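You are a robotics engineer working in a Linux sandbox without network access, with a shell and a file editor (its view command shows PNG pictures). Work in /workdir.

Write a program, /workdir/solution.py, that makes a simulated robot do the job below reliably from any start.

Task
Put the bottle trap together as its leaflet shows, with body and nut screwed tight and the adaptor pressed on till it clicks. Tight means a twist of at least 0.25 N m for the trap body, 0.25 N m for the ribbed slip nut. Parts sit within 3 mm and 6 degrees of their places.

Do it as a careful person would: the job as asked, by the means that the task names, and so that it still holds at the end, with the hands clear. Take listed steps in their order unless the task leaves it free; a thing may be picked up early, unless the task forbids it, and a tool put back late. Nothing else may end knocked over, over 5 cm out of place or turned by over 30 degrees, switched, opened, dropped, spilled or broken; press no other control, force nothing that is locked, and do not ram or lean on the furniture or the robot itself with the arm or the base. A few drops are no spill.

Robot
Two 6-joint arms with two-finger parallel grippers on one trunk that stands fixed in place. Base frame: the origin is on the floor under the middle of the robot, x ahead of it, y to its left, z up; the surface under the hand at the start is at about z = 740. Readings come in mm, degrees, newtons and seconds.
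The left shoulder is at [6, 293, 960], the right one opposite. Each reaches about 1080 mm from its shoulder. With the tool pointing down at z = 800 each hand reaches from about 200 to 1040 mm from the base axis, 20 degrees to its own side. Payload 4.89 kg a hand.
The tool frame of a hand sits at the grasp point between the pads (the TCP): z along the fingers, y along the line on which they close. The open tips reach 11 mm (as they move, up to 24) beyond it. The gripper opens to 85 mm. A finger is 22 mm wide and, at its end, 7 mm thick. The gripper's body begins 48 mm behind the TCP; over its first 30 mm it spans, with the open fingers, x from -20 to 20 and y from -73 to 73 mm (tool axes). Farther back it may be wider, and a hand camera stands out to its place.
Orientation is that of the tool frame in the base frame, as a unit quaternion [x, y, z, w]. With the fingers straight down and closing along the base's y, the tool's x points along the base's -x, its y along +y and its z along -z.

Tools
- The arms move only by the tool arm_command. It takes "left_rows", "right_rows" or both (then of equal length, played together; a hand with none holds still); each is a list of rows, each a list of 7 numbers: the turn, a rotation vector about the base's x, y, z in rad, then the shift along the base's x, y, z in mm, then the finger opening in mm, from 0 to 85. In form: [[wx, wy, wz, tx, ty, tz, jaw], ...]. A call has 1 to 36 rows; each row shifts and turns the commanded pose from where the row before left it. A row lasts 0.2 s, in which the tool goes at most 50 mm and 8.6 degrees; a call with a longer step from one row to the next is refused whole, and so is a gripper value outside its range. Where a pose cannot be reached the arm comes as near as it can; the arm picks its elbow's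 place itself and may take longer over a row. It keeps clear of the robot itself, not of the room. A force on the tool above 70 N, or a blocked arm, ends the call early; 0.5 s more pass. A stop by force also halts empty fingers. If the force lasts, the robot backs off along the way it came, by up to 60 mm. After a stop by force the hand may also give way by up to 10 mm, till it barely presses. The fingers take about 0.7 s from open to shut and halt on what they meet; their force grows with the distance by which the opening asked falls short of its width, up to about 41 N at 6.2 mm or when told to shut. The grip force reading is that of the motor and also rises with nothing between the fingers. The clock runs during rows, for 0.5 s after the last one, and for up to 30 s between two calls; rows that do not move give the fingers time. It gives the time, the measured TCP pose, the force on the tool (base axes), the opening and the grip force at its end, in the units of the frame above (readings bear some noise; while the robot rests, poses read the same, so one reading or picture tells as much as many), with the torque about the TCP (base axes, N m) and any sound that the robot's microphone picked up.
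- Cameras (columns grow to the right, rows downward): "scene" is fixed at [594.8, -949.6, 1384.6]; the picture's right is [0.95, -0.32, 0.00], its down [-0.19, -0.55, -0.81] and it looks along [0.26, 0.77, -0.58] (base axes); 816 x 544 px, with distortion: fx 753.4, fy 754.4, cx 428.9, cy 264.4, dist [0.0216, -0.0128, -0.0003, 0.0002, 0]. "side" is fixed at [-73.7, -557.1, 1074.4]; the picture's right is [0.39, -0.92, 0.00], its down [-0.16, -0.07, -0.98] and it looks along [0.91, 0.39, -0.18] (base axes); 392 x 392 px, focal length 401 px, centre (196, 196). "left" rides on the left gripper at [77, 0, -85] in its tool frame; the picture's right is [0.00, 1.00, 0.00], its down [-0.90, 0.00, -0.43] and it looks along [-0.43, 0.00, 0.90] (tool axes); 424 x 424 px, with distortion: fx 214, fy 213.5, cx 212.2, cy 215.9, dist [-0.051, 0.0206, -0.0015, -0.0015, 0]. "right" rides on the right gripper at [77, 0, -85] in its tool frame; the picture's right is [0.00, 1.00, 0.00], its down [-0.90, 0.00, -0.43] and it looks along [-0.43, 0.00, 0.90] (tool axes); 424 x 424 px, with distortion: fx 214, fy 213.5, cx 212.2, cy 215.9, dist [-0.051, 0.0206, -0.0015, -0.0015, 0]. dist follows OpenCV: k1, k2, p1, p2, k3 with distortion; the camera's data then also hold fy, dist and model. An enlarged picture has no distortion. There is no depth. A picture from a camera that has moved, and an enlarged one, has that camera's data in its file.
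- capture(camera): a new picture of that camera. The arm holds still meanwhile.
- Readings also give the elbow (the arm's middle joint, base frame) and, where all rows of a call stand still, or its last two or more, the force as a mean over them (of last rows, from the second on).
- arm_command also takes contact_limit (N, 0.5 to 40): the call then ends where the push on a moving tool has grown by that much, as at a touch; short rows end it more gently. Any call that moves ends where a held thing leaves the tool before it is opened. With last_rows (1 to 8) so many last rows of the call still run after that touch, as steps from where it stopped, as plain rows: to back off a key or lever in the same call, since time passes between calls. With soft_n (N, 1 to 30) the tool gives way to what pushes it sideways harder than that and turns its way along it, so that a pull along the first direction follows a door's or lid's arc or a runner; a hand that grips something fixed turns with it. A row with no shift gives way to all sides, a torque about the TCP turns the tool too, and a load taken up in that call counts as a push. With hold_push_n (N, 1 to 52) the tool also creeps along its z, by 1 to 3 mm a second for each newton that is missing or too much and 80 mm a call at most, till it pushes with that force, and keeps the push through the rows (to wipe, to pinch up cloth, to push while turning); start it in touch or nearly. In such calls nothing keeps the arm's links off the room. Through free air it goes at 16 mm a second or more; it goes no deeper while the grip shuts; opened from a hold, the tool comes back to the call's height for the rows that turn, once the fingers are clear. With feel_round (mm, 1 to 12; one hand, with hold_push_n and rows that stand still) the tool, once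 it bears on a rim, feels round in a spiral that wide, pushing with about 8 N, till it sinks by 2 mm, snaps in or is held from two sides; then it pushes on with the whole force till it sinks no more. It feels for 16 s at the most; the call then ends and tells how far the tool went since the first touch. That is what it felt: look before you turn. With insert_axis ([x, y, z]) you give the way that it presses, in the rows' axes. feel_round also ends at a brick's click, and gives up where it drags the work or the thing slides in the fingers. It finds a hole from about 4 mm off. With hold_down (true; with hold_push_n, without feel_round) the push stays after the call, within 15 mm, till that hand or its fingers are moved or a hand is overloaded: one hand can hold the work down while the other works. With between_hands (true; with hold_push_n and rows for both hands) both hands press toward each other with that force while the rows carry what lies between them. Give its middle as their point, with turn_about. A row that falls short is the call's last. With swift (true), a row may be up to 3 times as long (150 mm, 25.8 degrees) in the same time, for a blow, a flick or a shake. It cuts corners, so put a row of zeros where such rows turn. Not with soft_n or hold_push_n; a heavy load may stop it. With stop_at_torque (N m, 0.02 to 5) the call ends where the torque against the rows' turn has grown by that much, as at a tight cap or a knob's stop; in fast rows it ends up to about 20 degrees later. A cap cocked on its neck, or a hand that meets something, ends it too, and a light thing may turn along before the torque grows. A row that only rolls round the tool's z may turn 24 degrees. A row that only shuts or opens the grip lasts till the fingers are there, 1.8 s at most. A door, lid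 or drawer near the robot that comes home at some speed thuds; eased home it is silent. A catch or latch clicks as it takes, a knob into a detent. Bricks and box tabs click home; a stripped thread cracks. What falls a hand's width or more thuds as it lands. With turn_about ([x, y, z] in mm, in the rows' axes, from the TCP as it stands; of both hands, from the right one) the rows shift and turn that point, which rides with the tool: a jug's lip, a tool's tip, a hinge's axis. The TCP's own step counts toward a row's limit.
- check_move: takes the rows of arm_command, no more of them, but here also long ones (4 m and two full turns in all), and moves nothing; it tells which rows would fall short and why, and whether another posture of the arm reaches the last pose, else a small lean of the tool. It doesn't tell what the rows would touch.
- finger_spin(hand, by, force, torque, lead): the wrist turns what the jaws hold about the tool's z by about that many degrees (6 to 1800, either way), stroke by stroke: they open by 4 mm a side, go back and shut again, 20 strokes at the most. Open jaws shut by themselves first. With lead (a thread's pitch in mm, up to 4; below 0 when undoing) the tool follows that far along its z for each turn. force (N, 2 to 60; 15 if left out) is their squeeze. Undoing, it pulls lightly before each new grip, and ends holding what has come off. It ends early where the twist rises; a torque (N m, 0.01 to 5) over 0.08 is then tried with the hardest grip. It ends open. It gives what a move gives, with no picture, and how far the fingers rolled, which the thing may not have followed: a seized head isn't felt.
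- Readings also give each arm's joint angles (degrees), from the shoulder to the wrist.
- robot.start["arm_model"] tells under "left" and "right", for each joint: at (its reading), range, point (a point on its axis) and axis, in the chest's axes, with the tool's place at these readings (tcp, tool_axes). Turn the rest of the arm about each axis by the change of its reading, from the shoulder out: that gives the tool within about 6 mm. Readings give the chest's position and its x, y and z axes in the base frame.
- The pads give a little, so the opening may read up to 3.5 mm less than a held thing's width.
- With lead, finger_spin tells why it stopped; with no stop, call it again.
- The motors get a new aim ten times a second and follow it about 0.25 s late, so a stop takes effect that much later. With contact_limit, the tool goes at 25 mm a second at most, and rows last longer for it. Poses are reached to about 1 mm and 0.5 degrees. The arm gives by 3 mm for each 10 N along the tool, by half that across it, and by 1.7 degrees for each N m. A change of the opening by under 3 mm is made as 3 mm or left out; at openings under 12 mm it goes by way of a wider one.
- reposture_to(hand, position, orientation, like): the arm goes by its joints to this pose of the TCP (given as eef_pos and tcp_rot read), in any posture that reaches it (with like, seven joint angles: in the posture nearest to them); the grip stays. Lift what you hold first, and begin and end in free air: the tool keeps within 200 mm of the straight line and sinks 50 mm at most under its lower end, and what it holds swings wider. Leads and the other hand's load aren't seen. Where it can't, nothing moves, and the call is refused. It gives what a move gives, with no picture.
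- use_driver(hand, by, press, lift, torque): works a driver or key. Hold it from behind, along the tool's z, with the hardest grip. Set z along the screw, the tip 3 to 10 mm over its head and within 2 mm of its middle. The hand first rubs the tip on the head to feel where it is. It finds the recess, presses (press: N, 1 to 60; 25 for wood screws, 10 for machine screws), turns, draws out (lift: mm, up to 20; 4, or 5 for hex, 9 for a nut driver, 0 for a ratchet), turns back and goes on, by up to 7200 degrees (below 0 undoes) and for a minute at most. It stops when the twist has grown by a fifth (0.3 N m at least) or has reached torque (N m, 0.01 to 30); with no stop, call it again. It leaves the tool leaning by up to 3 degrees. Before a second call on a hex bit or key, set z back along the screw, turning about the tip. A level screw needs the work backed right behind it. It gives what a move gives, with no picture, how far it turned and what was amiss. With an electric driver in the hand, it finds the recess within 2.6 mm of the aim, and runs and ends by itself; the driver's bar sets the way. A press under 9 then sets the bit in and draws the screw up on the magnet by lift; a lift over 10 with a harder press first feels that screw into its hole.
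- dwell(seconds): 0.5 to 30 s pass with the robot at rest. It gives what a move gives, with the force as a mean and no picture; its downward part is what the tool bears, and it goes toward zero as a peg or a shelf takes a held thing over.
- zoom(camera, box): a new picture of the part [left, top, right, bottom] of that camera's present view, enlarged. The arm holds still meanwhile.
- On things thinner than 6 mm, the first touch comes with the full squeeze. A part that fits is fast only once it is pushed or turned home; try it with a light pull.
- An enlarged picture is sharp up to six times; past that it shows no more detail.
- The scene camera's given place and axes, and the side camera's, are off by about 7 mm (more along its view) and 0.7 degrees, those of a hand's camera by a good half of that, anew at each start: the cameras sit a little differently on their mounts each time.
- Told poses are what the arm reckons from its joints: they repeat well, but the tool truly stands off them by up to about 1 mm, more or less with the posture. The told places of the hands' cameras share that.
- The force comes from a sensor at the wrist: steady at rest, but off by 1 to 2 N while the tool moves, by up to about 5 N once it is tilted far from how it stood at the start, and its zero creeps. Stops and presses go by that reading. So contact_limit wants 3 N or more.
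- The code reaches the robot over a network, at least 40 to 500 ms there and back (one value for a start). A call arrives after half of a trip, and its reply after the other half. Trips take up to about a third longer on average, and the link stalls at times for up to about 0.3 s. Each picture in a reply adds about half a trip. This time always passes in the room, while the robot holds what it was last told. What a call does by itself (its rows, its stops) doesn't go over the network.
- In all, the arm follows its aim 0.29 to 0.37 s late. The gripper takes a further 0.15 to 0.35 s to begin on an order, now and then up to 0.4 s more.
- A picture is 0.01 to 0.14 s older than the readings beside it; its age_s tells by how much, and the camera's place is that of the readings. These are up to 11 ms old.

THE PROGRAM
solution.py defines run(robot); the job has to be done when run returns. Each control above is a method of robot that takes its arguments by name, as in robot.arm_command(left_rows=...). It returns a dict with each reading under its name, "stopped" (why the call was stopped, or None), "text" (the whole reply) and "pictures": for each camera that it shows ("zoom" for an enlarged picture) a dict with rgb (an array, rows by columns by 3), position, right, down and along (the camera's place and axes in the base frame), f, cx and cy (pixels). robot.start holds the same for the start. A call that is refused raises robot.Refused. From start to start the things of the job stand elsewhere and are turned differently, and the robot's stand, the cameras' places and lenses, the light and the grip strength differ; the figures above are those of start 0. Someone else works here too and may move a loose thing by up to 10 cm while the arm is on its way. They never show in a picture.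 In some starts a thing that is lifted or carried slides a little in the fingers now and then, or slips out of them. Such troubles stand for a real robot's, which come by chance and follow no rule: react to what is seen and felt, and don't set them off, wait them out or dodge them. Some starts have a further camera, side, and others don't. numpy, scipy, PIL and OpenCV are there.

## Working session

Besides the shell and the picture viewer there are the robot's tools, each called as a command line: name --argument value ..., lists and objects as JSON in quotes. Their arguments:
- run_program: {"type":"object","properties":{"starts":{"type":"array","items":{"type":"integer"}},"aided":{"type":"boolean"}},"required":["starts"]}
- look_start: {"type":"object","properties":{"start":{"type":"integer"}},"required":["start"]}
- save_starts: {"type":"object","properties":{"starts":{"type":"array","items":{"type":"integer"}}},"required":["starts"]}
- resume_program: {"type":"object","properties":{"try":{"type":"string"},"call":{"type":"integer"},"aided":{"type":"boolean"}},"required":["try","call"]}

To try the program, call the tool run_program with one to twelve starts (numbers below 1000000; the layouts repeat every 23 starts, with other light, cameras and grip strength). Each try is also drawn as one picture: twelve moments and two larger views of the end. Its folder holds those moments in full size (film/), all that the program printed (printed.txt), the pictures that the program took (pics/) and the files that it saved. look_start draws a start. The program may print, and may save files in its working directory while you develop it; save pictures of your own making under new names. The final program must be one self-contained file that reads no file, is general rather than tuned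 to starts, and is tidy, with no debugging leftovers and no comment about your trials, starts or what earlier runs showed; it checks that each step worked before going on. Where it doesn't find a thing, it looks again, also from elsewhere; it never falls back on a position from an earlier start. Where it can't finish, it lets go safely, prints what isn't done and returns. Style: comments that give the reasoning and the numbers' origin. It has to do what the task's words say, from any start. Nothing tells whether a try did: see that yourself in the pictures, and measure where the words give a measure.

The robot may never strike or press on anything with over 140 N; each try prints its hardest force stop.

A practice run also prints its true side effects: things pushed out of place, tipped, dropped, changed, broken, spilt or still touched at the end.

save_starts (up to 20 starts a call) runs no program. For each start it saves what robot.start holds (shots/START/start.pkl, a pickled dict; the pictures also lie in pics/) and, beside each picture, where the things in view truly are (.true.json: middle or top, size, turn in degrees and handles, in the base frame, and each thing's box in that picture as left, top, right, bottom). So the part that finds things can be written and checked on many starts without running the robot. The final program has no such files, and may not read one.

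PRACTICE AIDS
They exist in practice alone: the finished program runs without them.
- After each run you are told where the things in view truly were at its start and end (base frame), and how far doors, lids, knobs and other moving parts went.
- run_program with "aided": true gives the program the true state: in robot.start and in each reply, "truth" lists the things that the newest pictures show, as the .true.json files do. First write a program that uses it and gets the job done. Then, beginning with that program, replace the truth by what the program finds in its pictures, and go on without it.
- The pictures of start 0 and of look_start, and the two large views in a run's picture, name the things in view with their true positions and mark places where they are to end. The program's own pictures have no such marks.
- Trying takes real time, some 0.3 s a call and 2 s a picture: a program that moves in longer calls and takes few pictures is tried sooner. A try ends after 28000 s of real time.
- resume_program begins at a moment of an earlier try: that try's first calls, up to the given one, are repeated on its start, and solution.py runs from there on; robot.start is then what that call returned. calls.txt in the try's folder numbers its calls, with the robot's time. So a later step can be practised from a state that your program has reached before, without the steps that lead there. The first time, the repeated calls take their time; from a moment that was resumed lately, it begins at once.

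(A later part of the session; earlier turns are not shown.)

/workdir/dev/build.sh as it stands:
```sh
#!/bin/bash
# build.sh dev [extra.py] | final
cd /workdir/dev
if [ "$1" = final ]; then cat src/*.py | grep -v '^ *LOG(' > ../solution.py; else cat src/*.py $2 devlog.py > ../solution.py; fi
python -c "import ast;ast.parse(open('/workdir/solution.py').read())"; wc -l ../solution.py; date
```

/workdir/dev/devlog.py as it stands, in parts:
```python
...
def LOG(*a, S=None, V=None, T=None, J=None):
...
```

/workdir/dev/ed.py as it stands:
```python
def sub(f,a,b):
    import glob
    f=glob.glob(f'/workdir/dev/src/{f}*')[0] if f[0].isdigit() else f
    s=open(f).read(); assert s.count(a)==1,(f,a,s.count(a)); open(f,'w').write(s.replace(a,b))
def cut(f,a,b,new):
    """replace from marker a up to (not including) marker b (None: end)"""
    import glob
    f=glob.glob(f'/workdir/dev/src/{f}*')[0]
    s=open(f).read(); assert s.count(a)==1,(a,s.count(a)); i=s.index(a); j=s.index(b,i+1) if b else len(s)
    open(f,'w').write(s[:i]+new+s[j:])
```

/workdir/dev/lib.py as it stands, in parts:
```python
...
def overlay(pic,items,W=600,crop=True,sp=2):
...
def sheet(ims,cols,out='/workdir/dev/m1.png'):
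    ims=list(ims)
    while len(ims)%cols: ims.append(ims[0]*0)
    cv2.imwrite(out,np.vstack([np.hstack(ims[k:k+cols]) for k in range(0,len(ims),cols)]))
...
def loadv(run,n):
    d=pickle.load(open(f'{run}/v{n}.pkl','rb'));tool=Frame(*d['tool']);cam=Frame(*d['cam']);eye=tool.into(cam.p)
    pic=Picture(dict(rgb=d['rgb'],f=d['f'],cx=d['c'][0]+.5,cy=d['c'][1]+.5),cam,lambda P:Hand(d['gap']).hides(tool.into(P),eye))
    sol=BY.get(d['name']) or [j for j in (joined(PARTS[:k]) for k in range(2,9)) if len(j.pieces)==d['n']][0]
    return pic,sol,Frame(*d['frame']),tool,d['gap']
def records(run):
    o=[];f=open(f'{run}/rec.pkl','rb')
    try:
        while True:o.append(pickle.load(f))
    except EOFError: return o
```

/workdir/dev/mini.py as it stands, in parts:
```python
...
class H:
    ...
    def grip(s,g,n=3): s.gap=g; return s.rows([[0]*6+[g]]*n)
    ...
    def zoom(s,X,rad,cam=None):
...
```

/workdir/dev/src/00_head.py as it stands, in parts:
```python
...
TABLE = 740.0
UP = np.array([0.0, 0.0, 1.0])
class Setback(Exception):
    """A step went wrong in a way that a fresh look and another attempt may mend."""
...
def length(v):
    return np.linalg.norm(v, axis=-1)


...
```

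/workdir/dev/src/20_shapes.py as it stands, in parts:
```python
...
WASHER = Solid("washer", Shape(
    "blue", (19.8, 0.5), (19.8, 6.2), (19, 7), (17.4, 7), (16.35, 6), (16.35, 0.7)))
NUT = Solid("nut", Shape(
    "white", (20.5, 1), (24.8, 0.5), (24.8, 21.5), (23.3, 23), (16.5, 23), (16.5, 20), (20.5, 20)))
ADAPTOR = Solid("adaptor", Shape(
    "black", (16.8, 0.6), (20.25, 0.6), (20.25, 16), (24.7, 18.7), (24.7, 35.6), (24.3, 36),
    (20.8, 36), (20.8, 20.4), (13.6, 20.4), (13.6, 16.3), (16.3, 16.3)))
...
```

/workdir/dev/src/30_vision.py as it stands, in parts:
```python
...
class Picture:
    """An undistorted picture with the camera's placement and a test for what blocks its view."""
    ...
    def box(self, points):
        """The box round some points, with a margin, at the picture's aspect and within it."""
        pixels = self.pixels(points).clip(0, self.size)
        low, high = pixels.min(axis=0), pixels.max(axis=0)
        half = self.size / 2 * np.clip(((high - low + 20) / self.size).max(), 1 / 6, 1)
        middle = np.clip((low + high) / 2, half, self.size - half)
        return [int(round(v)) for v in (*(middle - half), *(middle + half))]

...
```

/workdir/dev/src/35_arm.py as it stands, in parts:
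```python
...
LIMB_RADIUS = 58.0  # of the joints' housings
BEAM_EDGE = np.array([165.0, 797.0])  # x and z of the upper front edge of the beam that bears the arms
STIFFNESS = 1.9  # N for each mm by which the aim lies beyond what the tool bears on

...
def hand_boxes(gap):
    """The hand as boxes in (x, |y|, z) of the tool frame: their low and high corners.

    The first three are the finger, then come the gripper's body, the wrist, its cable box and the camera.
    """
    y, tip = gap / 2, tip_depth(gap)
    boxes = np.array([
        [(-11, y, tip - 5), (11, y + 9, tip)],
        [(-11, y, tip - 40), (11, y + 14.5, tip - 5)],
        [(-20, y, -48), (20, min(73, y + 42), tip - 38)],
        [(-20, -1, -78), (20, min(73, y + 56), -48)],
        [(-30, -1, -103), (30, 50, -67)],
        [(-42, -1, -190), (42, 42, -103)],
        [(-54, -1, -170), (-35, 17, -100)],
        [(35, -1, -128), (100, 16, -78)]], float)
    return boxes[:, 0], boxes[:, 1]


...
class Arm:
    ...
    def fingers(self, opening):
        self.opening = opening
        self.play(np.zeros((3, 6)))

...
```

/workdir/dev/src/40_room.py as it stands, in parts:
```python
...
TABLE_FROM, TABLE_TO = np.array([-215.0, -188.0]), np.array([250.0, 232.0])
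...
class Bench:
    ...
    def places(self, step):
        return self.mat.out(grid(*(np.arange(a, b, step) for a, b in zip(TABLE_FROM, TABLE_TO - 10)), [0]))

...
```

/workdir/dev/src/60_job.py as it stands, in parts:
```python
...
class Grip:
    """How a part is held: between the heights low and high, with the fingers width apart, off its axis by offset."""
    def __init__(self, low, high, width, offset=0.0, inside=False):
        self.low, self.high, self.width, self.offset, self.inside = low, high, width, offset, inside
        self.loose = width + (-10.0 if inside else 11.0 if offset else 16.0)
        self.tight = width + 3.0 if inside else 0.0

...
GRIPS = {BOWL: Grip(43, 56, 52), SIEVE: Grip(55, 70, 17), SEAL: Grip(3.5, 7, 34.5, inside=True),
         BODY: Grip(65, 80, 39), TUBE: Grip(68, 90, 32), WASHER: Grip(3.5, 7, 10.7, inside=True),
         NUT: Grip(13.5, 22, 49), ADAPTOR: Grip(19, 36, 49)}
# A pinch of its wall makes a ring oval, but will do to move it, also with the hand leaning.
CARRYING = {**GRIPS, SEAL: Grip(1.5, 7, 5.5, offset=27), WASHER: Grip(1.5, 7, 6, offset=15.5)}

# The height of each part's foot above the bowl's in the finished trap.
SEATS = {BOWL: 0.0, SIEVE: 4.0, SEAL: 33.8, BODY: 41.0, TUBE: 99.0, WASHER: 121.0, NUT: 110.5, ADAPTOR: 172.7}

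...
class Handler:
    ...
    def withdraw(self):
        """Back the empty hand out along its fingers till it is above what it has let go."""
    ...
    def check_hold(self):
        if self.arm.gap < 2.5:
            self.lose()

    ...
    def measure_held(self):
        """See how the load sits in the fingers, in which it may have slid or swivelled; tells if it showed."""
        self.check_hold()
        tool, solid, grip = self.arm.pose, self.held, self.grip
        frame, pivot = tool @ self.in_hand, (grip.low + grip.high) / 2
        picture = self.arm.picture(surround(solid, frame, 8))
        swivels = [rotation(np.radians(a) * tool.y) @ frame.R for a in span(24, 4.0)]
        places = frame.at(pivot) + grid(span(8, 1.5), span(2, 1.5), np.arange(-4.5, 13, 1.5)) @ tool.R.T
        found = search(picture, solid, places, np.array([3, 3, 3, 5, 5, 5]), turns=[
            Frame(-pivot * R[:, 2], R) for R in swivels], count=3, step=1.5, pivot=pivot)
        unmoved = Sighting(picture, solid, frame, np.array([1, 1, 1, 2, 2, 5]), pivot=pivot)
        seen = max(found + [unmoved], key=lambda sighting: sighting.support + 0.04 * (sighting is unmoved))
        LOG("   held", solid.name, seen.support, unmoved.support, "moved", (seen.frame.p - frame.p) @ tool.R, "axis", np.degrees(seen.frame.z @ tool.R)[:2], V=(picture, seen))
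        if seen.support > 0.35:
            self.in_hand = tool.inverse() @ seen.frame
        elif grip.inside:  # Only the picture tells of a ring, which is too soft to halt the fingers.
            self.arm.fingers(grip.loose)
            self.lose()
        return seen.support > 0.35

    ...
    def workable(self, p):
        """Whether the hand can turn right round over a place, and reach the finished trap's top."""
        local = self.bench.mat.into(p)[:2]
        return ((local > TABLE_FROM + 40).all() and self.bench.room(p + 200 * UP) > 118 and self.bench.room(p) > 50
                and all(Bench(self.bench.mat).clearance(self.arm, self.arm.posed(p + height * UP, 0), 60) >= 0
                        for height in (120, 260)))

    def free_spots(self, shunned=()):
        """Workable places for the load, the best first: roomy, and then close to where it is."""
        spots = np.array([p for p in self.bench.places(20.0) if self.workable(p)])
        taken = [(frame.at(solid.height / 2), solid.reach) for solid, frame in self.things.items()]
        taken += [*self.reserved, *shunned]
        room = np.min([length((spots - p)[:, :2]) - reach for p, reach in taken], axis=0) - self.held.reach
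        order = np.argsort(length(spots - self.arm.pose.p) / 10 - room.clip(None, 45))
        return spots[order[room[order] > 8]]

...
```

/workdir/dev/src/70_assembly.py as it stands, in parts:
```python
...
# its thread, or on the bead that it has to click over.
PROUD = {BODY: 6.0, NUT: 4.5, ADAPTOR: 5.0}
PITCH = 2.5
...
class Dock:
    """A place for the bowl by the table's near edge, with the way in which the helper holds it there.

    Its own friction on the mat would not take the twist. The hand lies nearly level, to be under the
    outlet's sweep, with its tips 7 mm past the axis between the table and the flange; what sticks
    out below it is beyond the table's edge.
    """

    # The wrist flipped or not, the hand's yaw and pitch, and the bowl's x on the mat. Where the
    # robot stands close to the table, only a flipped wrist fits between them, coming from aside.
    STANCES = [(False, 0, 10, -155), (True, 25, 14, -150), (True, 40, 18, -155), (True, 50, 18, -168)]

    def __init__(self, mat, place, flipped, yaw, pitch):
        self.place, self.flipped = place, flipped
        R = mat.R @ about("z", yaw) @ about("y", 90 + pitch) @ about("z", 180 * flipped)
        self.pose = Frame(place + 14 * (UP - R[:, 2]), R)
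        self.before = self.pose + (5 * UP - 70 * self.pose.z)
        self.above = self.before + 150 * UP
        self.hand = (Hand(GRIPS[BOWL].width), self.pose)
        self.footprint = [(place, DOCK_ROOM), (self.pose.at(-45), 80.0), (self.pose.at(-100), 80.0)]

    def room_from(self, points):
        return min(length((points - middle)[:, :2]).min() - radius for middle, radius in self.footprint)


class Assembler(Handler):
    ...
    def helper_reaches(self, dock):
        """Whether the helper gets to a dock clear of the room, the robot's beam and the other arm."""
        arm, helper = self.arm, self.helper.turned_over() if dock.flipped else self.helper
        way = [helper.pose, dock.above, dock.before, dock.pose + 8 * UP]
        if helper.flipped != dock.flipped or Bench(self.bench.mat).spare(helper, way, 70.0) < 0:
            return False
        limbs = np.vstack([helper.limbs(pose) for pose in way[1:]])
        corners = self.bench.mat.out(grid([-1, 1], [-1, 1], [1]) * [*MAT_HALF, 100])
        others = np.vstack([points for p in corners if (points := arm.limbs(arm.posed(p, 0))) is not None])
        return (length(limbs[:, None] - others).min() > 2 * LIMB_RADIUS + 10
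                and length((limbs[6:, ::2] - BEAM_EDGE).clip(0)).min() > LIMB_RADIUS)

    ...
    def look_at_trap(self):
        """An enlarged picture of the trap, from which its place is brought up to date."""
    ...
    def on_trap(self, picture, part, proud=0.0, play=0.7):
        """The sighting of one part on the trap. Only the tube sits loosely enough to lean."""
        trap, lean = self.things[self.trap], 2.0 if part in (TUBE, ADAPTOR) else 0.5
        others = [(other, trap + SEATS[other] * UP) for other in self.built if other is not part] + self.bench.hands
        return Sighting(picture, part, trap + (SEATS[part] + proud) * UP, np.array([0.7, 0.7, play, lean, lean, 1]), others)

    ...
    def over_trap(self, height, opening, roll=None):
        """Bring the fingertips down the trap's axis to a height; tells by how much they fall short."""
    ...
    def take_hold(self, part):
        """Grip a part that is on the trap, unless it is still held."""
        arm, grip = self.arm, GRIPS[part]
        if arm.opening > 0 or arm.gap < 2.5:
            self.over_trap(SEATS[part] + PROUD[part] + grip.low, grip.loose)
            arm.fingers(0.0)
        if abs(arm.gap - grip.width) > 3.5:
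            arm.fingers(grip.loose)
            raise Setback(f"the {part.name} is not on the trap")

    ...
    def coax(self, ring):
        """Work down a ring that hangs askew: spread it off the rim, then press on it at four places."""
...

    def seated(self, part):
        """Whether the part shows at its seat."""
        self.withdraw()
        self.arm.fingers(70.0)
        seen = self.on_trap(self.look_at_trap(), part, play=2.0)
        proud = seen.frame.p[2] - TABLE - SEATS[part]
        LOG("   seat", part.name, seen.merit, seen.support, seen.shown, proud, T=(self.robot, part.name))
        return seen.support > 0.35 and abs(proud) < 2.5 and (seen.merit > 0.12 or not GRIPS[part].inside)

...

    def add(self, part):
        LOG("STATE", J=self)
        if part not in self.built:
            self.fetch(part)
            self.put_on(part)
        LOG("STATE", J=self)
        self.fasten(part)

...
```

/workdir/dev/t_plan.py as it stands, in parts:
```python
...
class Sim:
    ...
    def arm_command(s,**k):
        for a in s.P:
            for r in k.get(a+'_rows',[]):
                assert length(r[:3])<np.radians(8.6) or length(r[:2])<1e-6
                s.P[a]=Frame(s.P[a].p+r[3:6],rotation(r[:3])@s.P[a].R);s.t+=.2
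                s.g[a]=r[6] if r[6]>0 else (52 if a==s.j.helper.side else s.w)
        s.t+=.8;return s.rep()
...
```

run_program --starts '[14]' --aided true

```text
start 14: the program ran to its end; ended at 208 s after 73 calls; force stops 0; side effects: none; picture: runs/026_start14/film.png
truly, at the start (base frame, mm): trap bowl middle [688.0, 388.0, 768.0], turned 18.0 degrees; scrap sieve middle [414.0, 385.0, 775.0], turned -168.0 degrees; bowl seal middle [513.0, 449.0, 743.0], turned -90.0 degrees; inlet tube middle [478.0, 348.0, 785.0], turned -36.0 degrees; tube washer middle [678.0, 536.0, 743.0], turned -51.0 degrees; trap body middle [382.0, 460.0, 780.0], turned 176.0 degrees; ribbed slip nut middle [549.0, 533.0, 752.0], turned -121.0 degrees; waste adaptor middle [458.0, 253.0, 758.0], turned -77.0 degrees; wooden linen tray middle [580.0, 30.0, 751.0], turned -90.0 degrees; hand towel middle [512.0, -183.0, 760.0], its own corners [[606.0, -142.0, 741.0], [519.0, -99.0, 741.0], [403.0, -292.0, 741.0], [510.0, -159.0, 768.0]], 24% lying open
truly, at the end (base frame, mm): trap bowl middle [374.0, 296.0, 768.0], turned 18.0 degrees; scrap sieve middle [414.0, 385.0, 775.0], turned -168.0 degrees; bowl seal middle [513.0, 449.0, 743.0], turned -90.0 degrees; inlet tube middle [478.0, 348.0, 785.0], turned -36.0 degrees; tube washer middle [678.0, 536.0, 743.0], turned -51.0 degrees; trap body middle [382.0, 460.0, 780.0], turned 176.0 degrees; ribbed slip nut middle [549.0, 533.0, 752.0], turned -121.0 degrees; waste adaptor middle [458.0, 253.0, 758.0], turned -77.0 degrees; wooden linen tray middle [580.0, 30.0, 751.0], turned -90.0 degrees; hand towel middle [512.0, -183.0, 760.0], its own corners [[606.0, -142.0, 741.0], [519.0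, -99.0, 741.0], [403.0, -292.0, 741.0], [510.0, -159.0, 768.0]], 24% lying open; leaflet middle [884.0, 374.0, 873.0], turned -90.0 degrees
Not done: the helper met something on its way to the bowl
```

```bash
cd /workdir; grep -v "held\|picked" runs/026_start14/log.txt | cut -c1-260 | head -70
```

```text
survey [('sieve', 3, 0.56), ('bowl', 3, 0.4), ('body', 3, 0.3), ('seal', 3, 0.33), ('adaptor', 4, 0.28), ('washer', 1, 0.39), ('tube', 3, 0.24), ('nut', 1, 0.24)]
mount [ 0.84 0.18 -3.05 -0.21 0.16 0.09] 0.37 [ 0.46 -0.14 -0.4 -0.3 0.4 -1.35 -0.18 -0.28 0.33]
dock [374. 296. 740.] 50.00 []
set down bowl [374.64 296.48 739.3 ] 0.26 | #30 t83 z804.1 F[0, -0.4, 0.4] Tz0.03 g52.1/41  the force on the tool chang 
dock [374. 296. 740.] 50.00 []
SETBACK the helper met something on its way to the bowl | #40 t96 z931.1 F[0.2, -0.2, 0.5] Tz0.01 g67.7/0   {bowl [374, 296] y18.0 t0 [740, 796]}
dock [375.58 296.42 740.07] 50.00 []
SETBACK the helper met something on its way to the bowl | #48 t122 z929.8 F[0, -0.8, 0] Tz0.02 g67.7/0   {bowl [374, 296] y18.0 t0 [740, 796]}
dock [375.41 297.13 740.08] 50.00 []
SETBACK the helper met something on its way to the bowl | #56 t145 z930.2 F[-0.1, -1.4, -0.2] Tz0.03 g67.7/0   {bowl [374, 296] y18.0 t0 [740, 796]}
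dock [375.75 296.68 740.1 ] 50.00 []
SETBACK the helper met something on its way to the bowl | #64 t166 z930.2 F[-0.2, -1.1, 0.3] Tz0.03 g67.7/0   {bowl [374, 296] y18.0 t0 [740, 796]}
dock [375.69 296.54 740.09] 50.00 []
SETBACK the helper met something on its way to the bowl | #72 t189 z930.2 F[-0.2, -1.6, 0.5] Tz0.02 g67.7/0   {bowl [374, 296] y18.0 t0 [740, 796]}
cpu 32.08
```

```bash
cd /workdir/dev; cat > rr.py <<'E'
from lib import *
run=glob.glob('/workdir/runs/%s*'%sys.argv[1])[0];R=records(run)
for k in range(int(sys.argv[2]),min(len(R),int(sys.argv[3])+1)):
    c,kw,r=R[k];s=next((x for x in('left','right') if x+'_rows' in kw or kw.get('hand')==x),None)
    if not s: print(k,c,kw.get('camera'));continue
    print(k,c[:6],s[0],len(kw.get(s+'_rows',[])),'t%.0f'%r['time_s'],r[s+'_eef_pos'],r[s+'_force'],r[s+'_wrist_torque'],r[s+'_finger_gap'],(r['stopped'] or '')[:90],r.get('heard',''),[l[:200] for l in r['text'].split('\n') if 'reach' in l])
E
python rr.py 026 34 47; python rr.py 025 34 39
```

```text
34 repost r 0 t100 [399.8, 0.1, 999.6] [0.3, -2.5, -1.0] [0.2, -0.1, 0.27] 85.1   []
35 arm_co r 14 t104 [323.3, 234.6, 785.3] [0.6, -3.1, -0.3] [0.14, -0.03, 0.34] 70.3   []
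36 capture left
37 arm_co r 20 t110 [363.0, 281.6, 760.2] [0.9, -3.3, -1.1] [0.26, -0.07, 0.41] 70.3 stopped in row 20 (right hand): the force on the tool changed by as much as was asked; the  []
38 arm_co r 3 t112 [362.9, 281.5, 760.3] [0.7, -3.3, -1.2] [0.26, -0.09, 0.39] 70.3   []
39 arm_co r 7 t115 [322.9, 234.5, 785.2] [0.5, -3.2, -0.9] [0.22, -0.08, 0.35] 70.3   []
40 arm_co r 14 t118 [399.1, 0.8, 1000.1] [1.0, -2.4, -1.7] [0.27, -0.13, 0.33] 70.3   []
41 capture left
42 arm_co l 2 t122 [444.9, 296.6, 929.8] [0.0, -0.8, 0.0] [0.13, 0.0, 0.02] 67.7   []
43 arm_co r 14 t126 [323.8, 234.8, 784.6] [0.8, -3.5, -1.0] [0.25, -0.09, 0.39] 70.3   []
44 capture left
45 arm_co r 20 t132 [363.8, 282.2, 762.2] [0.2, -2.6, -0.7] [0.18, -0.08, 0.28] 70.3 stopped in row 20 (right hand): the force on the tool changed by as much as was asked; the  []
46 arm_co r 3 t134 [363.6, 282.1, 762.4] [-0.1, -2.9, -0.5] [0.16, -0.08, 0.27] 70.3   []
47 arm_co r 7 t137 [323.8, 235.1, 784.8] [0.6, -3.3, -1.3] [0.27, -0.11, 0.38] 70.3   []
34 repost r 0 t100 [400.0, -0.1, 1000.2] [0.6, -3.2, -1.1] [0.22, -0.09, 0.36] 85.1   []
35 arm_co r 14 t104 [322.5, 234.8, 784.3] [0.0, -3.9, -0.6] [0.22, -0.11, 0.33] 70.3   []
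36 capture left
37 arm_co r 3 t108 [322.6, 235.1, 784.4] [0.4, -3.6, -0.8] [0.22, -0.08, 0.39] 70.3   []
38 arm_co r 2 t110 [322.7, 235.0, 784.5] [0.3, -3.5, -0.8] [0.22, -0.09, 0.37] 70.3   []
39 arm_co r 6 t112 [322.8, 235.1, 935.7] [0.1, -3.2, -1.5] [0.28, -0.17, 0.31] 70.3   []
```

```bash
cd /workdir/dev; cat > x2.py <<'E'

def run(robot):
    def go(d):
        r = robot.arm_command(right_rows=[[0, 0, 0, *map(float, d), 70]] + [[0] * 6 + [70]] * 3)
        LOG(r['right_eef_pos'], r['right_force'], r['right_wrist_torque'], r['stopped']); return r
    r = go(np.zeros(3)); z = Rotation.from_quat(r['right_tcp_rot']).as_matrix()[:, 2]
    for k in range(6):
        r = go(2 * z)
        if length(np.array(r['right_force'])) > 15: break
    p = Picture(robot.capture(camera='scene')['pictures']['scene'])
    robot.zoom(camera='scene', box=p.box(np.array(r['right_eef_pos']) - 60 * z + 100 * np.vstack([np.eye(3), -np.eye(3)])))
E
./build.sh dev x2.py
```

```text
1602 ../solution.py
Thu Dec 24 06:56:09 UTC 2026
```

resume_program --try "026_start14" --call 37 --aided true

```text
start 14: the program ran to its end; ended at 123 s after 8 calls; force stops 0; side effects: none; picture: runs/027_start14/film.png
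truly, at the start (base frame, mm): trap bowl middle [688.0, 388.0, 768.0], turned 18.0 degrees; scrap sieve middle [414.0, 385.0, 775.0], turned -168.0 degrees; bowl seal middle [513.0, 449.0, 743.0], turned -90.0 degrees; inlet tube middle [478.0, 348.0, 785.0], turned -36.0 degrees; tube washer middle [678.0, 536.0, 743.0], turned -51.0 degrees; trap body middle [382.0, 460.0, 780.0], turned 176.0 degrees; ribbed slip nut middle [549.0, 533.0, 752.0], turned -121.0 degrees; waste adaptor middle [458.0, 253.0, 758.0], turned -77.0 degrees; wooden linen tray middle [580.0, 30.0, 751.0], turned -90.0 degrees; hand towel middle [512.0, -183.0, 760.0], its own corners [[606.0, -142.0, 741.0], [519.0, -99.0, 741.0], [403.0, -292.0, 741.0], [510.0, -159.0, 768.0]], 24% lying open
truly, at the end (base frame, mm): trap bowl middle [374.0, 296.0, 768.0], turned 18.0 degrees; scrap sieve middle [414.0, 385.0, 775.0], turned -168.0 degrees; bowl seal middle [513.0, 449.0, 743.0], turned -90.0 degrees; inlet tube middle [478.0, 348.0, 785.0], turned -36.0 degrees; tube washer middle [678.0, 536.0, 743.0], turned -51.0 degrees; trap body middle [382.0, 460.0, 780.0], turned 176.0 degrees; ribbed slip nut middle [549.0, 533.0, 752.0], turned -121.0 degrees; waste adaptor middle [458.0, 253.0, 758.0], turned -77.0 degrees; wooden linen tray middle [580.0, 30.0, 751.0], turned -90.0 degrees
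```

```bash
cd /workdir; R=$(ls -d runs/* | tail -1); cat $R/log.txt; ls $R/pics | tail -4; echo $R
```

```text
[362.8, 281.5, 760.4] [0.8, -3.2, -0.8] [0.22, -0.06, 0.38] None
[363.3, 281.9, 759.8] [-2.3, -4.8, 0.5] [0.06, 0.07, 0.2] None
[363.9, 283.2, 760.3] [-3.4, -6.1, -0.7] [0.18, 0.03, 0.21] None
[364.3, 283.5, 759.8] [-6.5, -8, 0.8] [0.02, 0.16, 0.04] None
[364.2, 285, 758.6] [-7.4, -8.2, 2.6] [-0.15, 0.29, -0.04] None
[364.7, 285.5, 758.3] [-11.3, -10.3, 3.4] [-0.24, 0.31, -0.27] None
cpu 0.47
060_scene.json
060_scene.png
061_zoom.json
061_zoom.png
runs/027_start14
```

View /workdir/runs/027_start14/pics/061_zoom.png

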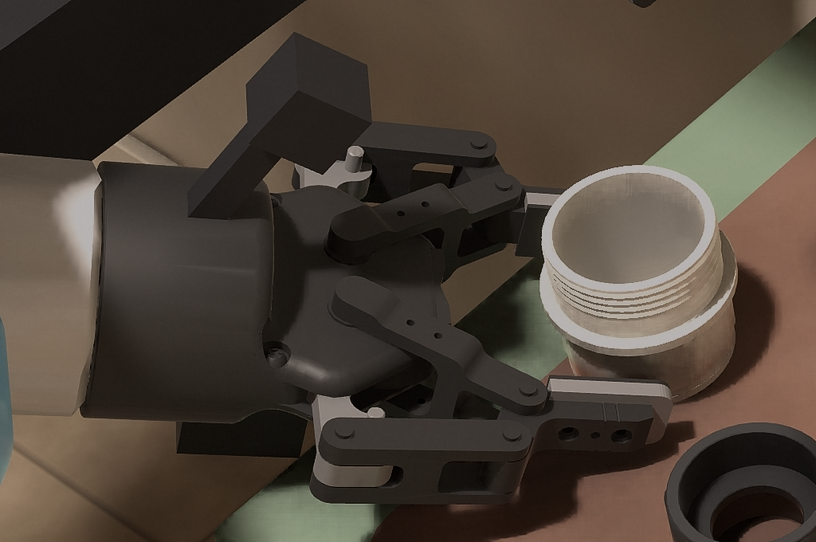

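```bash
cd /workdir/dev; python - <<'E'
from ed import *
sub('35','[(-54, -1, -170), (-35, 17, -100)]','[(-58, -1, -170), (-35, 22, -92)]')
sub('70','(True, 25, 14, -150), (True, 40, 18, -155), (True, 50, 18, -168)]','(True, 25, 18, -146), (True, 40, 18, -163), (True, 50, 18, -179)]')
sub('70','.clip(0)).min() > LIMB_RADIUS)','.clip(0)).min() > LIMB_RADIUS - 8)')
sub('60','(local > TABLE_FROM + 40).all()','(local > TABLE_FROM + 28).all()')
sub('60','''for p in self.bench.places(20.0) if self.workable(p)])''','''for p in self.bench.places(20.0) if self.workable(p)])''')
E
(python t_plan.py 0 9 13 14 > /tmp/a.txt 2>&1 & python t_plan.py 0 16 17 15 > /tmp/b.txt 2>&1; wait); cat /tmp/a.txt /tmp/b.txt; ./build.sh dev
```

```text
9 l bowl0 dock-126/40 r-5 t122 sieve16 seal16 ^ | 236s cpu 12
13 l body0 ^ bowl16 ^ dock-53/40 r-4 t122 sieve24 | 238s cpu 14
14 l bowl0 ^ dock-54/50 r-3 t108 seal0 washer32 nut32 | 252s cpu 15
16 l adaptor0 bowl8 ^ dock-98/40 r-3 t122 seal24 | 238s cpu 13
17 l bowl0 dock-45/39 r-4 t122 sieve16 seal16 body8 ^ | 253s cpu 14
15 r nut8 bowl0 ^ dock+71/0 r-6 t179 seal0 body32 | 256s cpu 11
1591 ../solution.py
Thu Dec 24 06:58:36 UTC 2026
```

run_program --starts '[14]' --aided true

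```text
start 14: the program ran to its end; ended at 692 s after 263 calls; force stops 0; side effects: trap bowl is still touched; picture: runs/028_start14/film.png
truly, at the start (base frame, mm): trap bowl middle [688.0, 388.0, 768.0], turned 18.0 degrees; scrap sieve middle [414.0, 385.0, 775.0], turned -168.0 degrees; bowl seal middle [513.0, 449.0, 743.0], turned -90.0 degrees; inlet tube middle [478.0, 348.0, 785.0], turned -36.0 degrees; tube washer middle [678.0, 536.0, 743.0], turned -51.0 degrees; trap body middle [382.0, 460.0, 780.0], turned 176.0 degrees; ribbed slip nut middle [549.0, 533.0, 752.0], turned -121.0 degrees; waste adaptor middle [458.0, 253.0, 758.0], turned -77.0 degrees; wooden linen tray middle [580.0, 30.0, 751.0], turned -90.0 degrees; hand towel middle [512.0, -183.0, 760.0], its own corners [[606.0, -142.0, 741.0], [519.0, -99.0, 741.0], [403.0, -292.0, 741.0], [510.0, -159.0, 768.0]], 24% lying open
truly, at the end (base frame, mm): trap bowl middle [381.0, 295.0, 769.0], turned 16.0 degrees; scrap sieve middle [382.0, 295.0, 779.0], turned 147.0 degrees; bowl seal middle [382.0, 295.0, 778.0], turned -165.0 degrees; inlet tube middle [383.0, 297.0, 884.0], turned -21.0 degrees; tube washer middle [384.0, 297.0, 865.0], turned -86.0 degrees; trap body middle [373.0, 307.0, 821.0], turned 131.0 degrees; ribbed slip nut middle [383.0, 297.0, 861.0], turned 171.0 degrees; waste adaptor middle [458.0, 253.0, 758.0], turned -77.0 degrees; wooden linen tray middle [580.0, 30.0, 751.0], turned -90.0 degrees
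Not done: the nut is not home
```

```bash
cd /workdir; grep -v "held\|picked" runs/028_start14/log.txt | cut -c1-260 | head -70
```

```text
survey [('sieve', 3, 0.55), ('bowl', 3, 0.4), ('body', 3, 0.3), ('adaptor', 3, 0.3), ('seal', 3, 0.33), ('washer', 1, 0.4), ('tube', 3, 0.26), ('nut', 1, 0.24)]
mount [ 0.27 0.5 -3.11 -0.14 0.37 -0.15] 0.27 [-0.52 0.07 -0.21 -0.05 -0.68 -0.14 0.56 -1.04 -0.03]
dock [379. 296. 740.] 40.00 []
set down bowl [379.62 296.43 739.59] 0.40 | #31 t86 z804.1 F[0, -0.7, 1] Tz0.01 g52.1/42  the force on the tool chang 
dock [379. 296. 740.] 40.00 []
helper [ 0.13 0.51 -0.16] [63.1, 51.9, 0, 86.7, 29, -112, 7.6] | #39 t115 z758.5 F[0.6, -3.1, -1.4] Tz0.39 g70.3/0  
helper | #40 t117 z758.6 F[0.2, -3.3, -1.2] Tz0.37 g52.1/41   {bowl [381, 296] y17.0 t1 [740, 797]}
 trap (0.25 0.46 1.00 [ 2.11 -0.45 -0.11]) v3
 rim bowl 0.51 [ 0.22 0.45 55.98] 0.78
 miss [-0.27 -0.33 -0.3 ] 0.12
put sieve proud 0.15 [ 0.47 -0.32 4.19] | #56 t148 z824.3 F[-0.5, 0, 1.5] Tz0.03 g16.8/42  the force on the tool chang 
 trap (0.27 0.38 0.98 [-0.48 -0.12 -0.02]) v6
 seat sieve 0.41 0.44 0.63 -0.19 {sieve [382, 296] y147.0 t1 [744, 815]}
set down seal [546.89 422.38 739.77] 0.38 | #72 t176 z766.0 F[-0.6, -0.6, 2.5] Tz0.04 g5.3/40  
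 trap (0.15 0.36 1.00 [-0.28 0.06 -0.2 ]) v9
 rim bowl 0.44 [ 0.36 0.78 55.9 ] 1.06
 miss [-0.05 0.42 -0.38] 0.03
put seal proud 0.28 [ 0.61 0.26 52.69] | #88 t206 z819.8 F[-0.7, 0.4, 1.6] Tz-0.01 g38.0/0  the force on the tool chang 
 trap (0.24 0.39 0.99 [ 0.18 -0.12 0.16]) v12
 seat seal 0.24 0.66 0.53 -0.53 {seal [382, 295] y-164.0 t1 [774, 782]}
 trap (0.09 0.41 1.00 [ 0.74 -1.25 -0.11]) v13
 rim bowl 0.42 [ 0.29 1.63 55.96] 1.03
 miss [-0.01 -0.27 0.12] 0.33
put body proud -0.27 [ 0.46 2.16 46.94] | #107 t241 z875.7 F[-0.3, 0.1, 0.5] Tz0.03 g39.3/41  the force on the tool chang 
spin the twist at the wrist rose to the torque asked for 695.00 None 870.80 {bowl [381, 296] y17.0 t1 [740, 797]} {body [372, 307] y132.0 t1 [781, 862]}
 trap (0.16 0.49 0.98 [-0.64 0.91 0.21]) v16
 seat body 0.32 0.53 0.97 0.03 {body [372, 307] y132.0 t1 [781, 862]}
 trap (0.37 0.55 1.00 [ 0.1 -0.37 -0.15]) v17
 rim body 0.58 [ 0.65 0.91 120.96] 0.63
 miss [ 0.59 0.1 -0.56] 0.10
put tube proud -0.54 [ 0.89 1.55 98.62] | #129 t331 z931.2 F[-0.8, -0.5, 0.9] Tz0.03 g31.7/42  the force on the tool chang 
 trap (0.15 0.47 1.00 [-0.35 0.07 -0.06]) v20
 seat tube 0.14 0.51 0.90 -0.63 {tube [383, 297] y-21.0 t1 [839, 930]}
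set down washer [667.21 422.4 737.35] 0.36 | #145 t363 z771.0 F[-0.7, -1.2, -0.4] Tz0.00 g2.6/37  
 gone washer (0.14 0.31)
SETBACK something has been moved | #149 t370 z869.2 F[0, -0.9, -1.5] Tz0.01 g0.0/34   {washer [668, 406] y-54.0 t0 [740, 747]}
 trap (0.23 0.53 1.00 [-0.09 0.58 0.14]) v23
 rim tube 0.63 [ 1.97 3.06 188.83] 2.18
 miss [-0. -0.01 0.47] 0.56
put washer proud 0.73 [ 2.37 2.77 186.06] | #165 t398 z954.1 F[-0.4, -0.9, 0.7] Tz0.03 g13.5/0  the force on the tool chang 
 trap (0.16 0.37 0.98 [ 0.5 -0.59 -0.02]) v26
 seat washer 0.02 0.19 0.58 0.03 {washer [383, 298] y-70.0 t16 [917, 937]}
 coax -0.45 | #178 t428 z892.0 F[-0.9, 0.2, 0.3] Tz0.03 g36.0/0   {washer [383, 296] y-85.0 t1 [861, 869]}
 coax -0.55 | #183 t442 z891.9 F[-0.9, -1.1, 0.3] Tz0.01 g36.0/0   {washer [383, 296] y-85.0 t1 [861, 869]}
 trap (0.22 0.47 1.00 [0.33 0.72 0.23]) v27
 seat washer 0.34 0.46 0.55 0.63 {washer [383, 296] y-85.0 t1 [861, 869]}
set down nut [547.52 421.7 739.98] 0.32 | #200 t473 z777.7 F[-0.9, -0.9, -0.8] Tz0.02 g49.5/42  the force on the tool chang 
 trap (0.23 0.55 1.00 [-0.19 -0.34 -0.11]) v30
 rim tube 0.82 [ 1.22 1.45 188.83] 1.03
 miss [ 0.13 0.17 -0.64] 0.26
put nut proud -0.31 [ 1.2 1.42 114.67] | #216 t506 z890.0 F[-0.4, -0.4, 1] Tz0.03 g47.9/42  the force on the tool chang 
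spin the twist at the wrist rose to the torque asked for 711.00 None 884.00 {bowl [382, 296] y17.0 t1 [740, 797]} {nut [383, 297] y177.0 t1 [849, 873]}
 trap (0.11 0.40 1.00 [-0.05 -0.07 -0.24]) v33
 seat nut 0.08 0.19 0.61 0.17 {nut [383, 297] y177.0 t1 [849, 873]}
SETBACK the nut is not home | #222 t566 z967.5 F[-0.4, -1.4, 0] Tz0.02 g70.0/0   {nut [383, 297] y177.0 t1 [849, 873]}
spin the twist at the wrist rose to the torque asked for 0.00 None 885.90 {bowl [381, 296] y17.0 t1 [740, 797]} {nut [383, 297] y175.0 t1 [849, 873]}
 trap (0.14 0.46 1.00 [-0.14 0.08 0.19]) v34
 seat nut 0.08 0.22 0.61 0.35 {nut [383, 297] y175.0 t1 [849, 873]}
SETBACK the nut is not home | #232 t597 z968.1 F[-1, -1.5, -1.4] Tz0.02 g70.3/0   {nut [383, 297] y175.0 t1 [849, 873]}
spin the twist at the wrist rose to the torque asked for 0.00 None 886.50 {bowl [381, 296] y17.0 t1 [740, 797]} {nut [383, 297] y174.0 t1 [849, 873]}
 trap (0.14 0.44 1.00 [ 0.53 0.09 -0.15]) v35
 seat nut 0.08 0.19 0.61 -0.08 {nut [383, 297] y174.0 t1 [849, 873]}
SETBACK the nut is not home | #242 t627 z967.8 F[-0.3, -0.5, -1.2] Tz0.00 g70.3/0   {nut [383, 297] y174.0 t1 [849, 873]}
spin the twist at the wrist rose to the torque asked for 0.00 None 886.00 {bowl [381, 295] y17.0 t1 [740, 797]} {nut [383, 297] y172.0 t1 [849, 873]}
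 trap (0.11 0.40 1.00 [-0.72 0.03 0. ]) v36
 seat nut 0.08 0.19 0.62 -0.11 {nut [383, 297] y172.0 t1 [849, 873]}
SETBACK the nut is not home | #252 t658 z967.6 F[-0.5, -1.5, -1.2] Tz0.02 g70.3/0   {nut [383, 297] y172.0 t1 [849, 873]}
spin the twist at the wrist rose to the torque asked for 0.00 None 886.30 {bowl [381, 295] y16.0 t1 [740, 797]} {nut [383, 297] y171.0 t1 [849, 873]}
 trap (0.12 0.43 1.00 [ 0.31 -0.06 -0.04]) v37
 seat nut 0.09 0.23 0.61 -0.17 {nut [383, 297] y171.0 t1 [849, 873]}
```

```bash
cd /workdir/dev; cat v.py; grep -n "washer\|cpu" ../runs/028_start14/log.txt | cut -c1-200 | sed -n 2,7p;  tail -1 ../runs/028_start14/log.txt; python - <<'E'
from lib import *
ims=[]
for n in (33,34):
    pic,sol,fr,tool,gap=loadv('../runs/028_start14',n)
    ims+=[overlay(pic,[(NUT,fr+SEATS[NUT]*UP)],450)]
for n in (21,22): 
    pic,sol,fr,tool,gap=loadv('../runs/028_start14',n);ims+=[overlay(pic,[(sol,fr)],450,crop=False)]
pic,sol,fr,tool,gap=loadv('../runs/028_start14',33);ims+=[overlay(pic,[(sol,fr)],450,crop=False)]
pic,sol,fr,tool,gap=loadv('../runs/028_start14',26);ims+=[overlay(pic,[(sol,fr)],450,crop=False)]
sheet(ims,3)
E
```

```text
from lib import *
ims=[]
for n in sys.argv[2:]:
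    pic,s,f,_,_=loadv(sys.argv[1],n.rstrip('r'));ims.append(overlay(pic,[] if n[-1]=='r' else [(s,f)],460))
sheet(ims,min(3,len(ims)))
52:picked washer [ 0.22 -0.33 -0.38] lean 32.00 roll 76.76 | #139 t353 z768.7 F[-2.6, 0.2, 0.7] Tz-0.10 g2.6/36  
53: held washer 0.47 0.25 moved [-7.9 -0.41 11.7 ] axis [-30.2 -2.28] v21
54: held washer 0.49 0.49 moved [0.18 0.08 0.12] axis [-30.37 -2.94] v22
55:set down washer [667.21 422.4 737.35] 0.36 | #145 t363 z771.0 F[-0.7, -1.2, -0.4] Tz0.00 g2.6/37  
56: gone washer (0.14 0.31)
57:SETBACK something has been moved | #149 t370 z869.2 F[0, -0.9, -1.5] Tz0.01 g0.0/34   {washer [668, 406] y-54.0 t0 [740, 747]}
cpu 47.82
```

View /workdir/dev/m1.png

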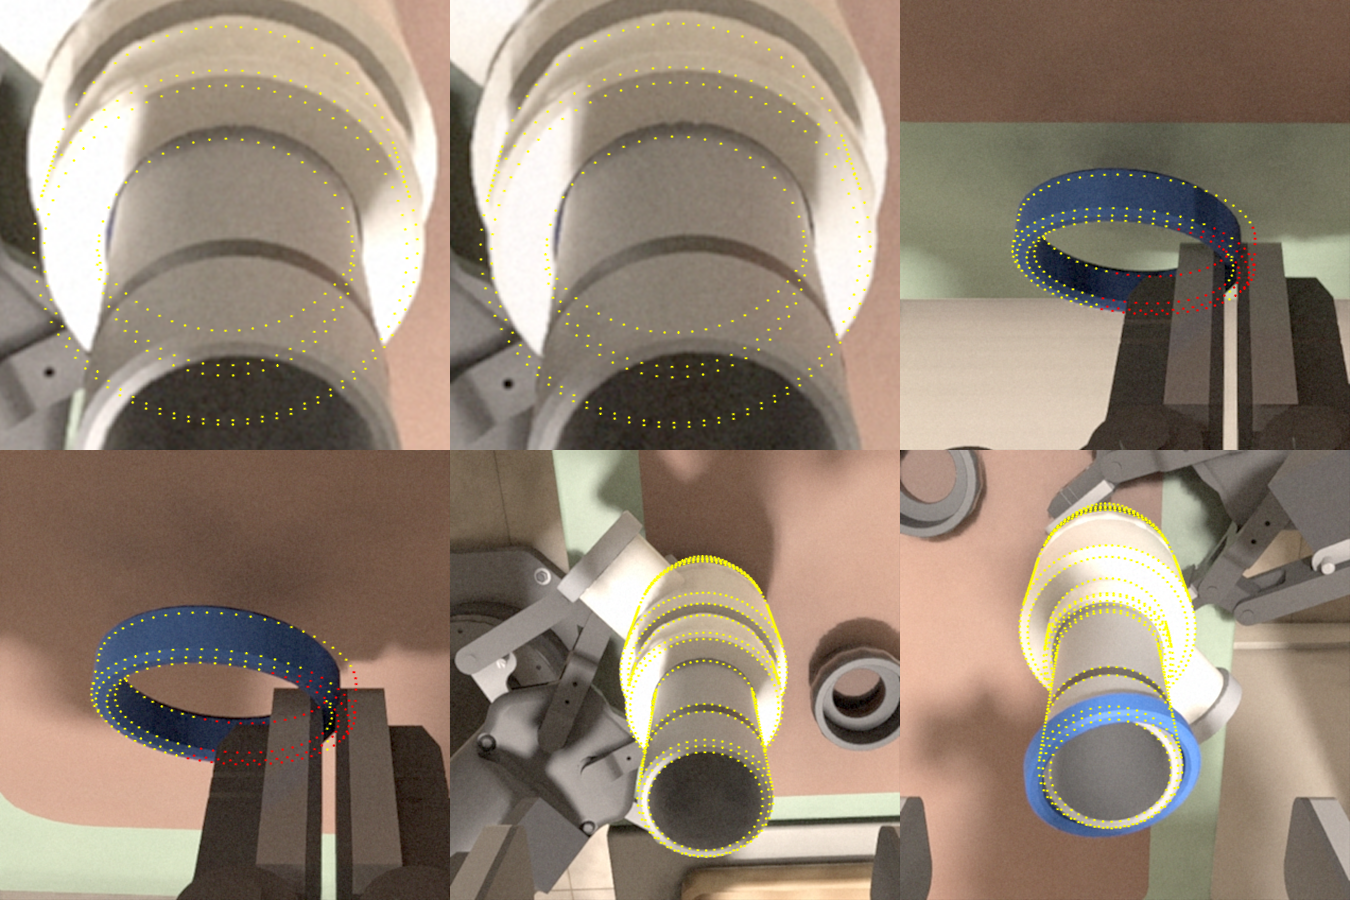

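```bash
cd /workdir/dev; python - <<'E'
from ed import *
sub('60','NUT: 110.5','NUT: 109.8')
sub('70','NUT: 4.5','NUT: 5.0')
sub('60','if self.arm.gap < 2.5:','if self.arm.gap < SHUT:')
sub('70','arm.gap < 2.5','arm.gap < SHUT')
sub('35','STIFFNESS =','SHUT = 1.2  # an opening below this has nothing in it\nSTIFFNESS =')
sub('60','if abs(arm.gap - grip.width) > 3.5:','if abs(arm.gap - grip.width) > 3.5 or arm.gap < SHUT:')
sub('60','SEAL: Grip(1.5, 7, 5.5, offset=27), WASHER: Grip(1.5, 7, 6, offset=15.5)','SEAL: Grip(1.5, 7, 4.5, offset=27), WASHER: Grip(1.5, 7, 4.5, offset=15.5)')
sub('60','11.0 if offset','12.5 if offset')
sub('60','''        frame, pivot = tool @ self.in_hand, (grip.low + grip.high) / 2
''','''        if grip.offset:  # A pinched ring is out of shape, so its size doesn't tell its distance.
            return False
        frame, pivot = tool @ self.in_hand, (grip.low + grip.high) / 2
''')
cut('70','    def seated(','    def add(','''    def shows_seated(self, part):
        """Whether the part shows at its seat."""
        self.withdraw()
        self.arm.fingers(70.0)
        seen = self.on_trap(self.look_at_trap(), part, play=2.0)
        proud = seen.frame.p[2] - TABLE - SEATS[part]
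        LOG("   seat", part.name, seen.merit, seen.support, seen.shown, proud, T=(self.robot, part.name))
        return seen.support > 0.3 and abs(proud) < 2.5 and seen.merit > 0.1

    def feels_seated(self, part):
        """Whether the fingertips meet the part's top at the height that it has when it is home."""
        self.withdraw()
        proud = self.over_trap(SEATS[part] + part.height - 3, GRIPS[part].width - 12) - 3
        LOG("   gauge", part.name, proud, S=self.arm, T=(self.robot, part.name))
        self.withdraw()
        return abs(proud) < 2

    def fasten(self, part):
        """Make a part fast that is on the trap, and check it. White on white, the screwed ones hardly show."""
        if part in PROUD:
            home = (self.click if part is ADAPTOR else self.screw)(part) and self.feels_seated(part)
        elif not (home := self.shows_seated(part)):
            if GRIPS[part].inside:
                self.coax(part)
            home = (self.shows_seated if GRIPS[part].inside else self.feels_seated)(part)
        if not home:
            raise Setback(f"the {part.name} is not home")

''')
E
./build.sh dev
```

```text
1603 ../solution.py
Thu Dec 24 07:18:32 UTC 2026
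```

run_program --starts '[15,40]' --aided true

```text
start 15: the program ran to its end; ended at 418 s after 195 calls; force stops 0; side effects: trap bowl is still touched; trap body is still touched; picture: runs/029_start15/film.png
truly, at the start (base frame, mm): trap bowl middle [853.0, -271.0, 768.0], turned -178.0 degrees; scrap sieve middle [947.0, -353.0, 775.0], turned -29.0 degrees; bowl seal middle [941.0, -143.0, 743.0], turned 130.0 degrees; inlet tube middle [755.0, -60.0, 785.0], turned -15.0 degrees; tube washer middle [776.0, -204.0, 743.0], turned 51.0 degrees; trap body middle [1070.0, -157.0, 780.0], turned -47.0 degrees; ribbed slip nut middle [874.0, -21.0, 752.0], turned 155.0 degrees; waste adaptor middle [718.0, -124.0, 758.0], turned 11.0 degrees; wooden linen tray middle [679.0, -424.0, 751.0], turned -135.0 degrees; hand towel middle [480.0, -527.0, 760.0], its own corners [[575.0, -564.0, 741.0], [544.0, -472.0, 741.0], [325.0, -527.0, 741.0], [496.0, -508.0, 768.0]], 24% lying open
truly, at the end (base frame, mm): trap bowl middle [687.0, -134.0, 768.0], turned -158.0 degrees; scrap sieve middle [687.0, -134.0, 779.0], turned -28.0 degrees; bowl seal middle [687.0, -134.0, 778.0], turned 127.0 degrees; inlet tube middle [687.0, -135.0, 884.0], turned -14.0 degrees; tube washer middle [776.0, -204.0, 743.0], turned 51.0 degrees; trap body middle [698.0, -144.0, 821.0], turned -42.0 degrees; ribbed slip nut middle [874.0, -21.0, 752.0], turned 155.0 degrees; waste adaptor middle [816.0, -123.0, 758.0], turned 12.0 degrees; wooden linen tray middle [679.0, -424.0, 751.0], turned -135.0 degrees; leaflet middle [1144.0, -399.0, 873.0], turned -135.0 degrees; hand towel middle [480.0, -527.0, 760.0], its own corners [[575.0,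 -564.0, 741.0], [544.0, -472.0, 741.0], [325.0, -527.0, 741.0], [496.0, -508.0, 768.0]], 24% lying open
Not done: the fingers met something on their way to the washer

start 40: the program ran to its end; ended at 339 s after 173 calls; force stops 0; side effects: trap bowl is still touched; picture: runs/029_start40/film.png
truly, at the start (base frame, mm): trap bowl middle [757.0, 336.0, 768.0], turned 128.0 degrees; scrap sieve middle [609.0, 458.0, 775.0], turned -96.0 degrees; bowl seal middle [732.0, 477.0, 743.0], turned 70.0 degrees; inlet tube middle [602.0, 211.0, 785.0], turned -31.0 degrees; tube washer middle [710.0, 258.0, 743.0], turned 7.0 degrees; trap body middle [536.0, 424.0, 780.0], turned -96.0 degrees; ribbed slip nut middle [618.0, 379.0, 752.0], turned 158.0 degrees; waste adaptor middle [530.0, 231.0, 758.0], turned -9.0 degrees; wooden linen tray middle [680.0, 30.0, 751.0], turned -90.0 degrees; hand towel middle [612.0, -183.0, 760.0], its own corners [[706.0, -142.0, 741.0], [619.0, -99.0, 741.0], [503.0, -292.0, 741.0], [610.0, -159.0, 768.0]], 24% lying open
truly, at the end (base frame, mm): trap bowl middle [474.0, 307.0, 768.0], turned 129.0 degrees; scrap sieve middle [475.0, 306.0, 779.0], turned -111.0 degrees; bowl seal middle [475.0, 307.0, 778.0], turned 16.0 degrees; inlet tube middle [602.0, 211.0, 785.0], turned -31.0 degrees; tube washer middle [710.0, 258.0, 743.0], turned 7.0 degrees; trap body middle [471.0, 293.0, 821.0], turned -105.0 degrees; ribbed slip nut middle [618.0, 379.0, 752.0], turned 158.0 degrees; waste adaptor middle [530.0, 231.0, 758.0], turned -9.0 degrees; wooden linen tray middle [680.0, 30.0, 751.0], turned -90.0 degrees; leaflet middle [984.0, 374.0, 873.0], turned -90.0 degrees; hand towel middle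 [612.0, -183.0, 760.0], its own corners [[706.0, -142.0, 741.0], [619.0, -99.0, 741.0], [503.0, -292.0, 741.0], [610.0, -159.0, 768.0]], 24% lying open
Not done: something has been moved
```

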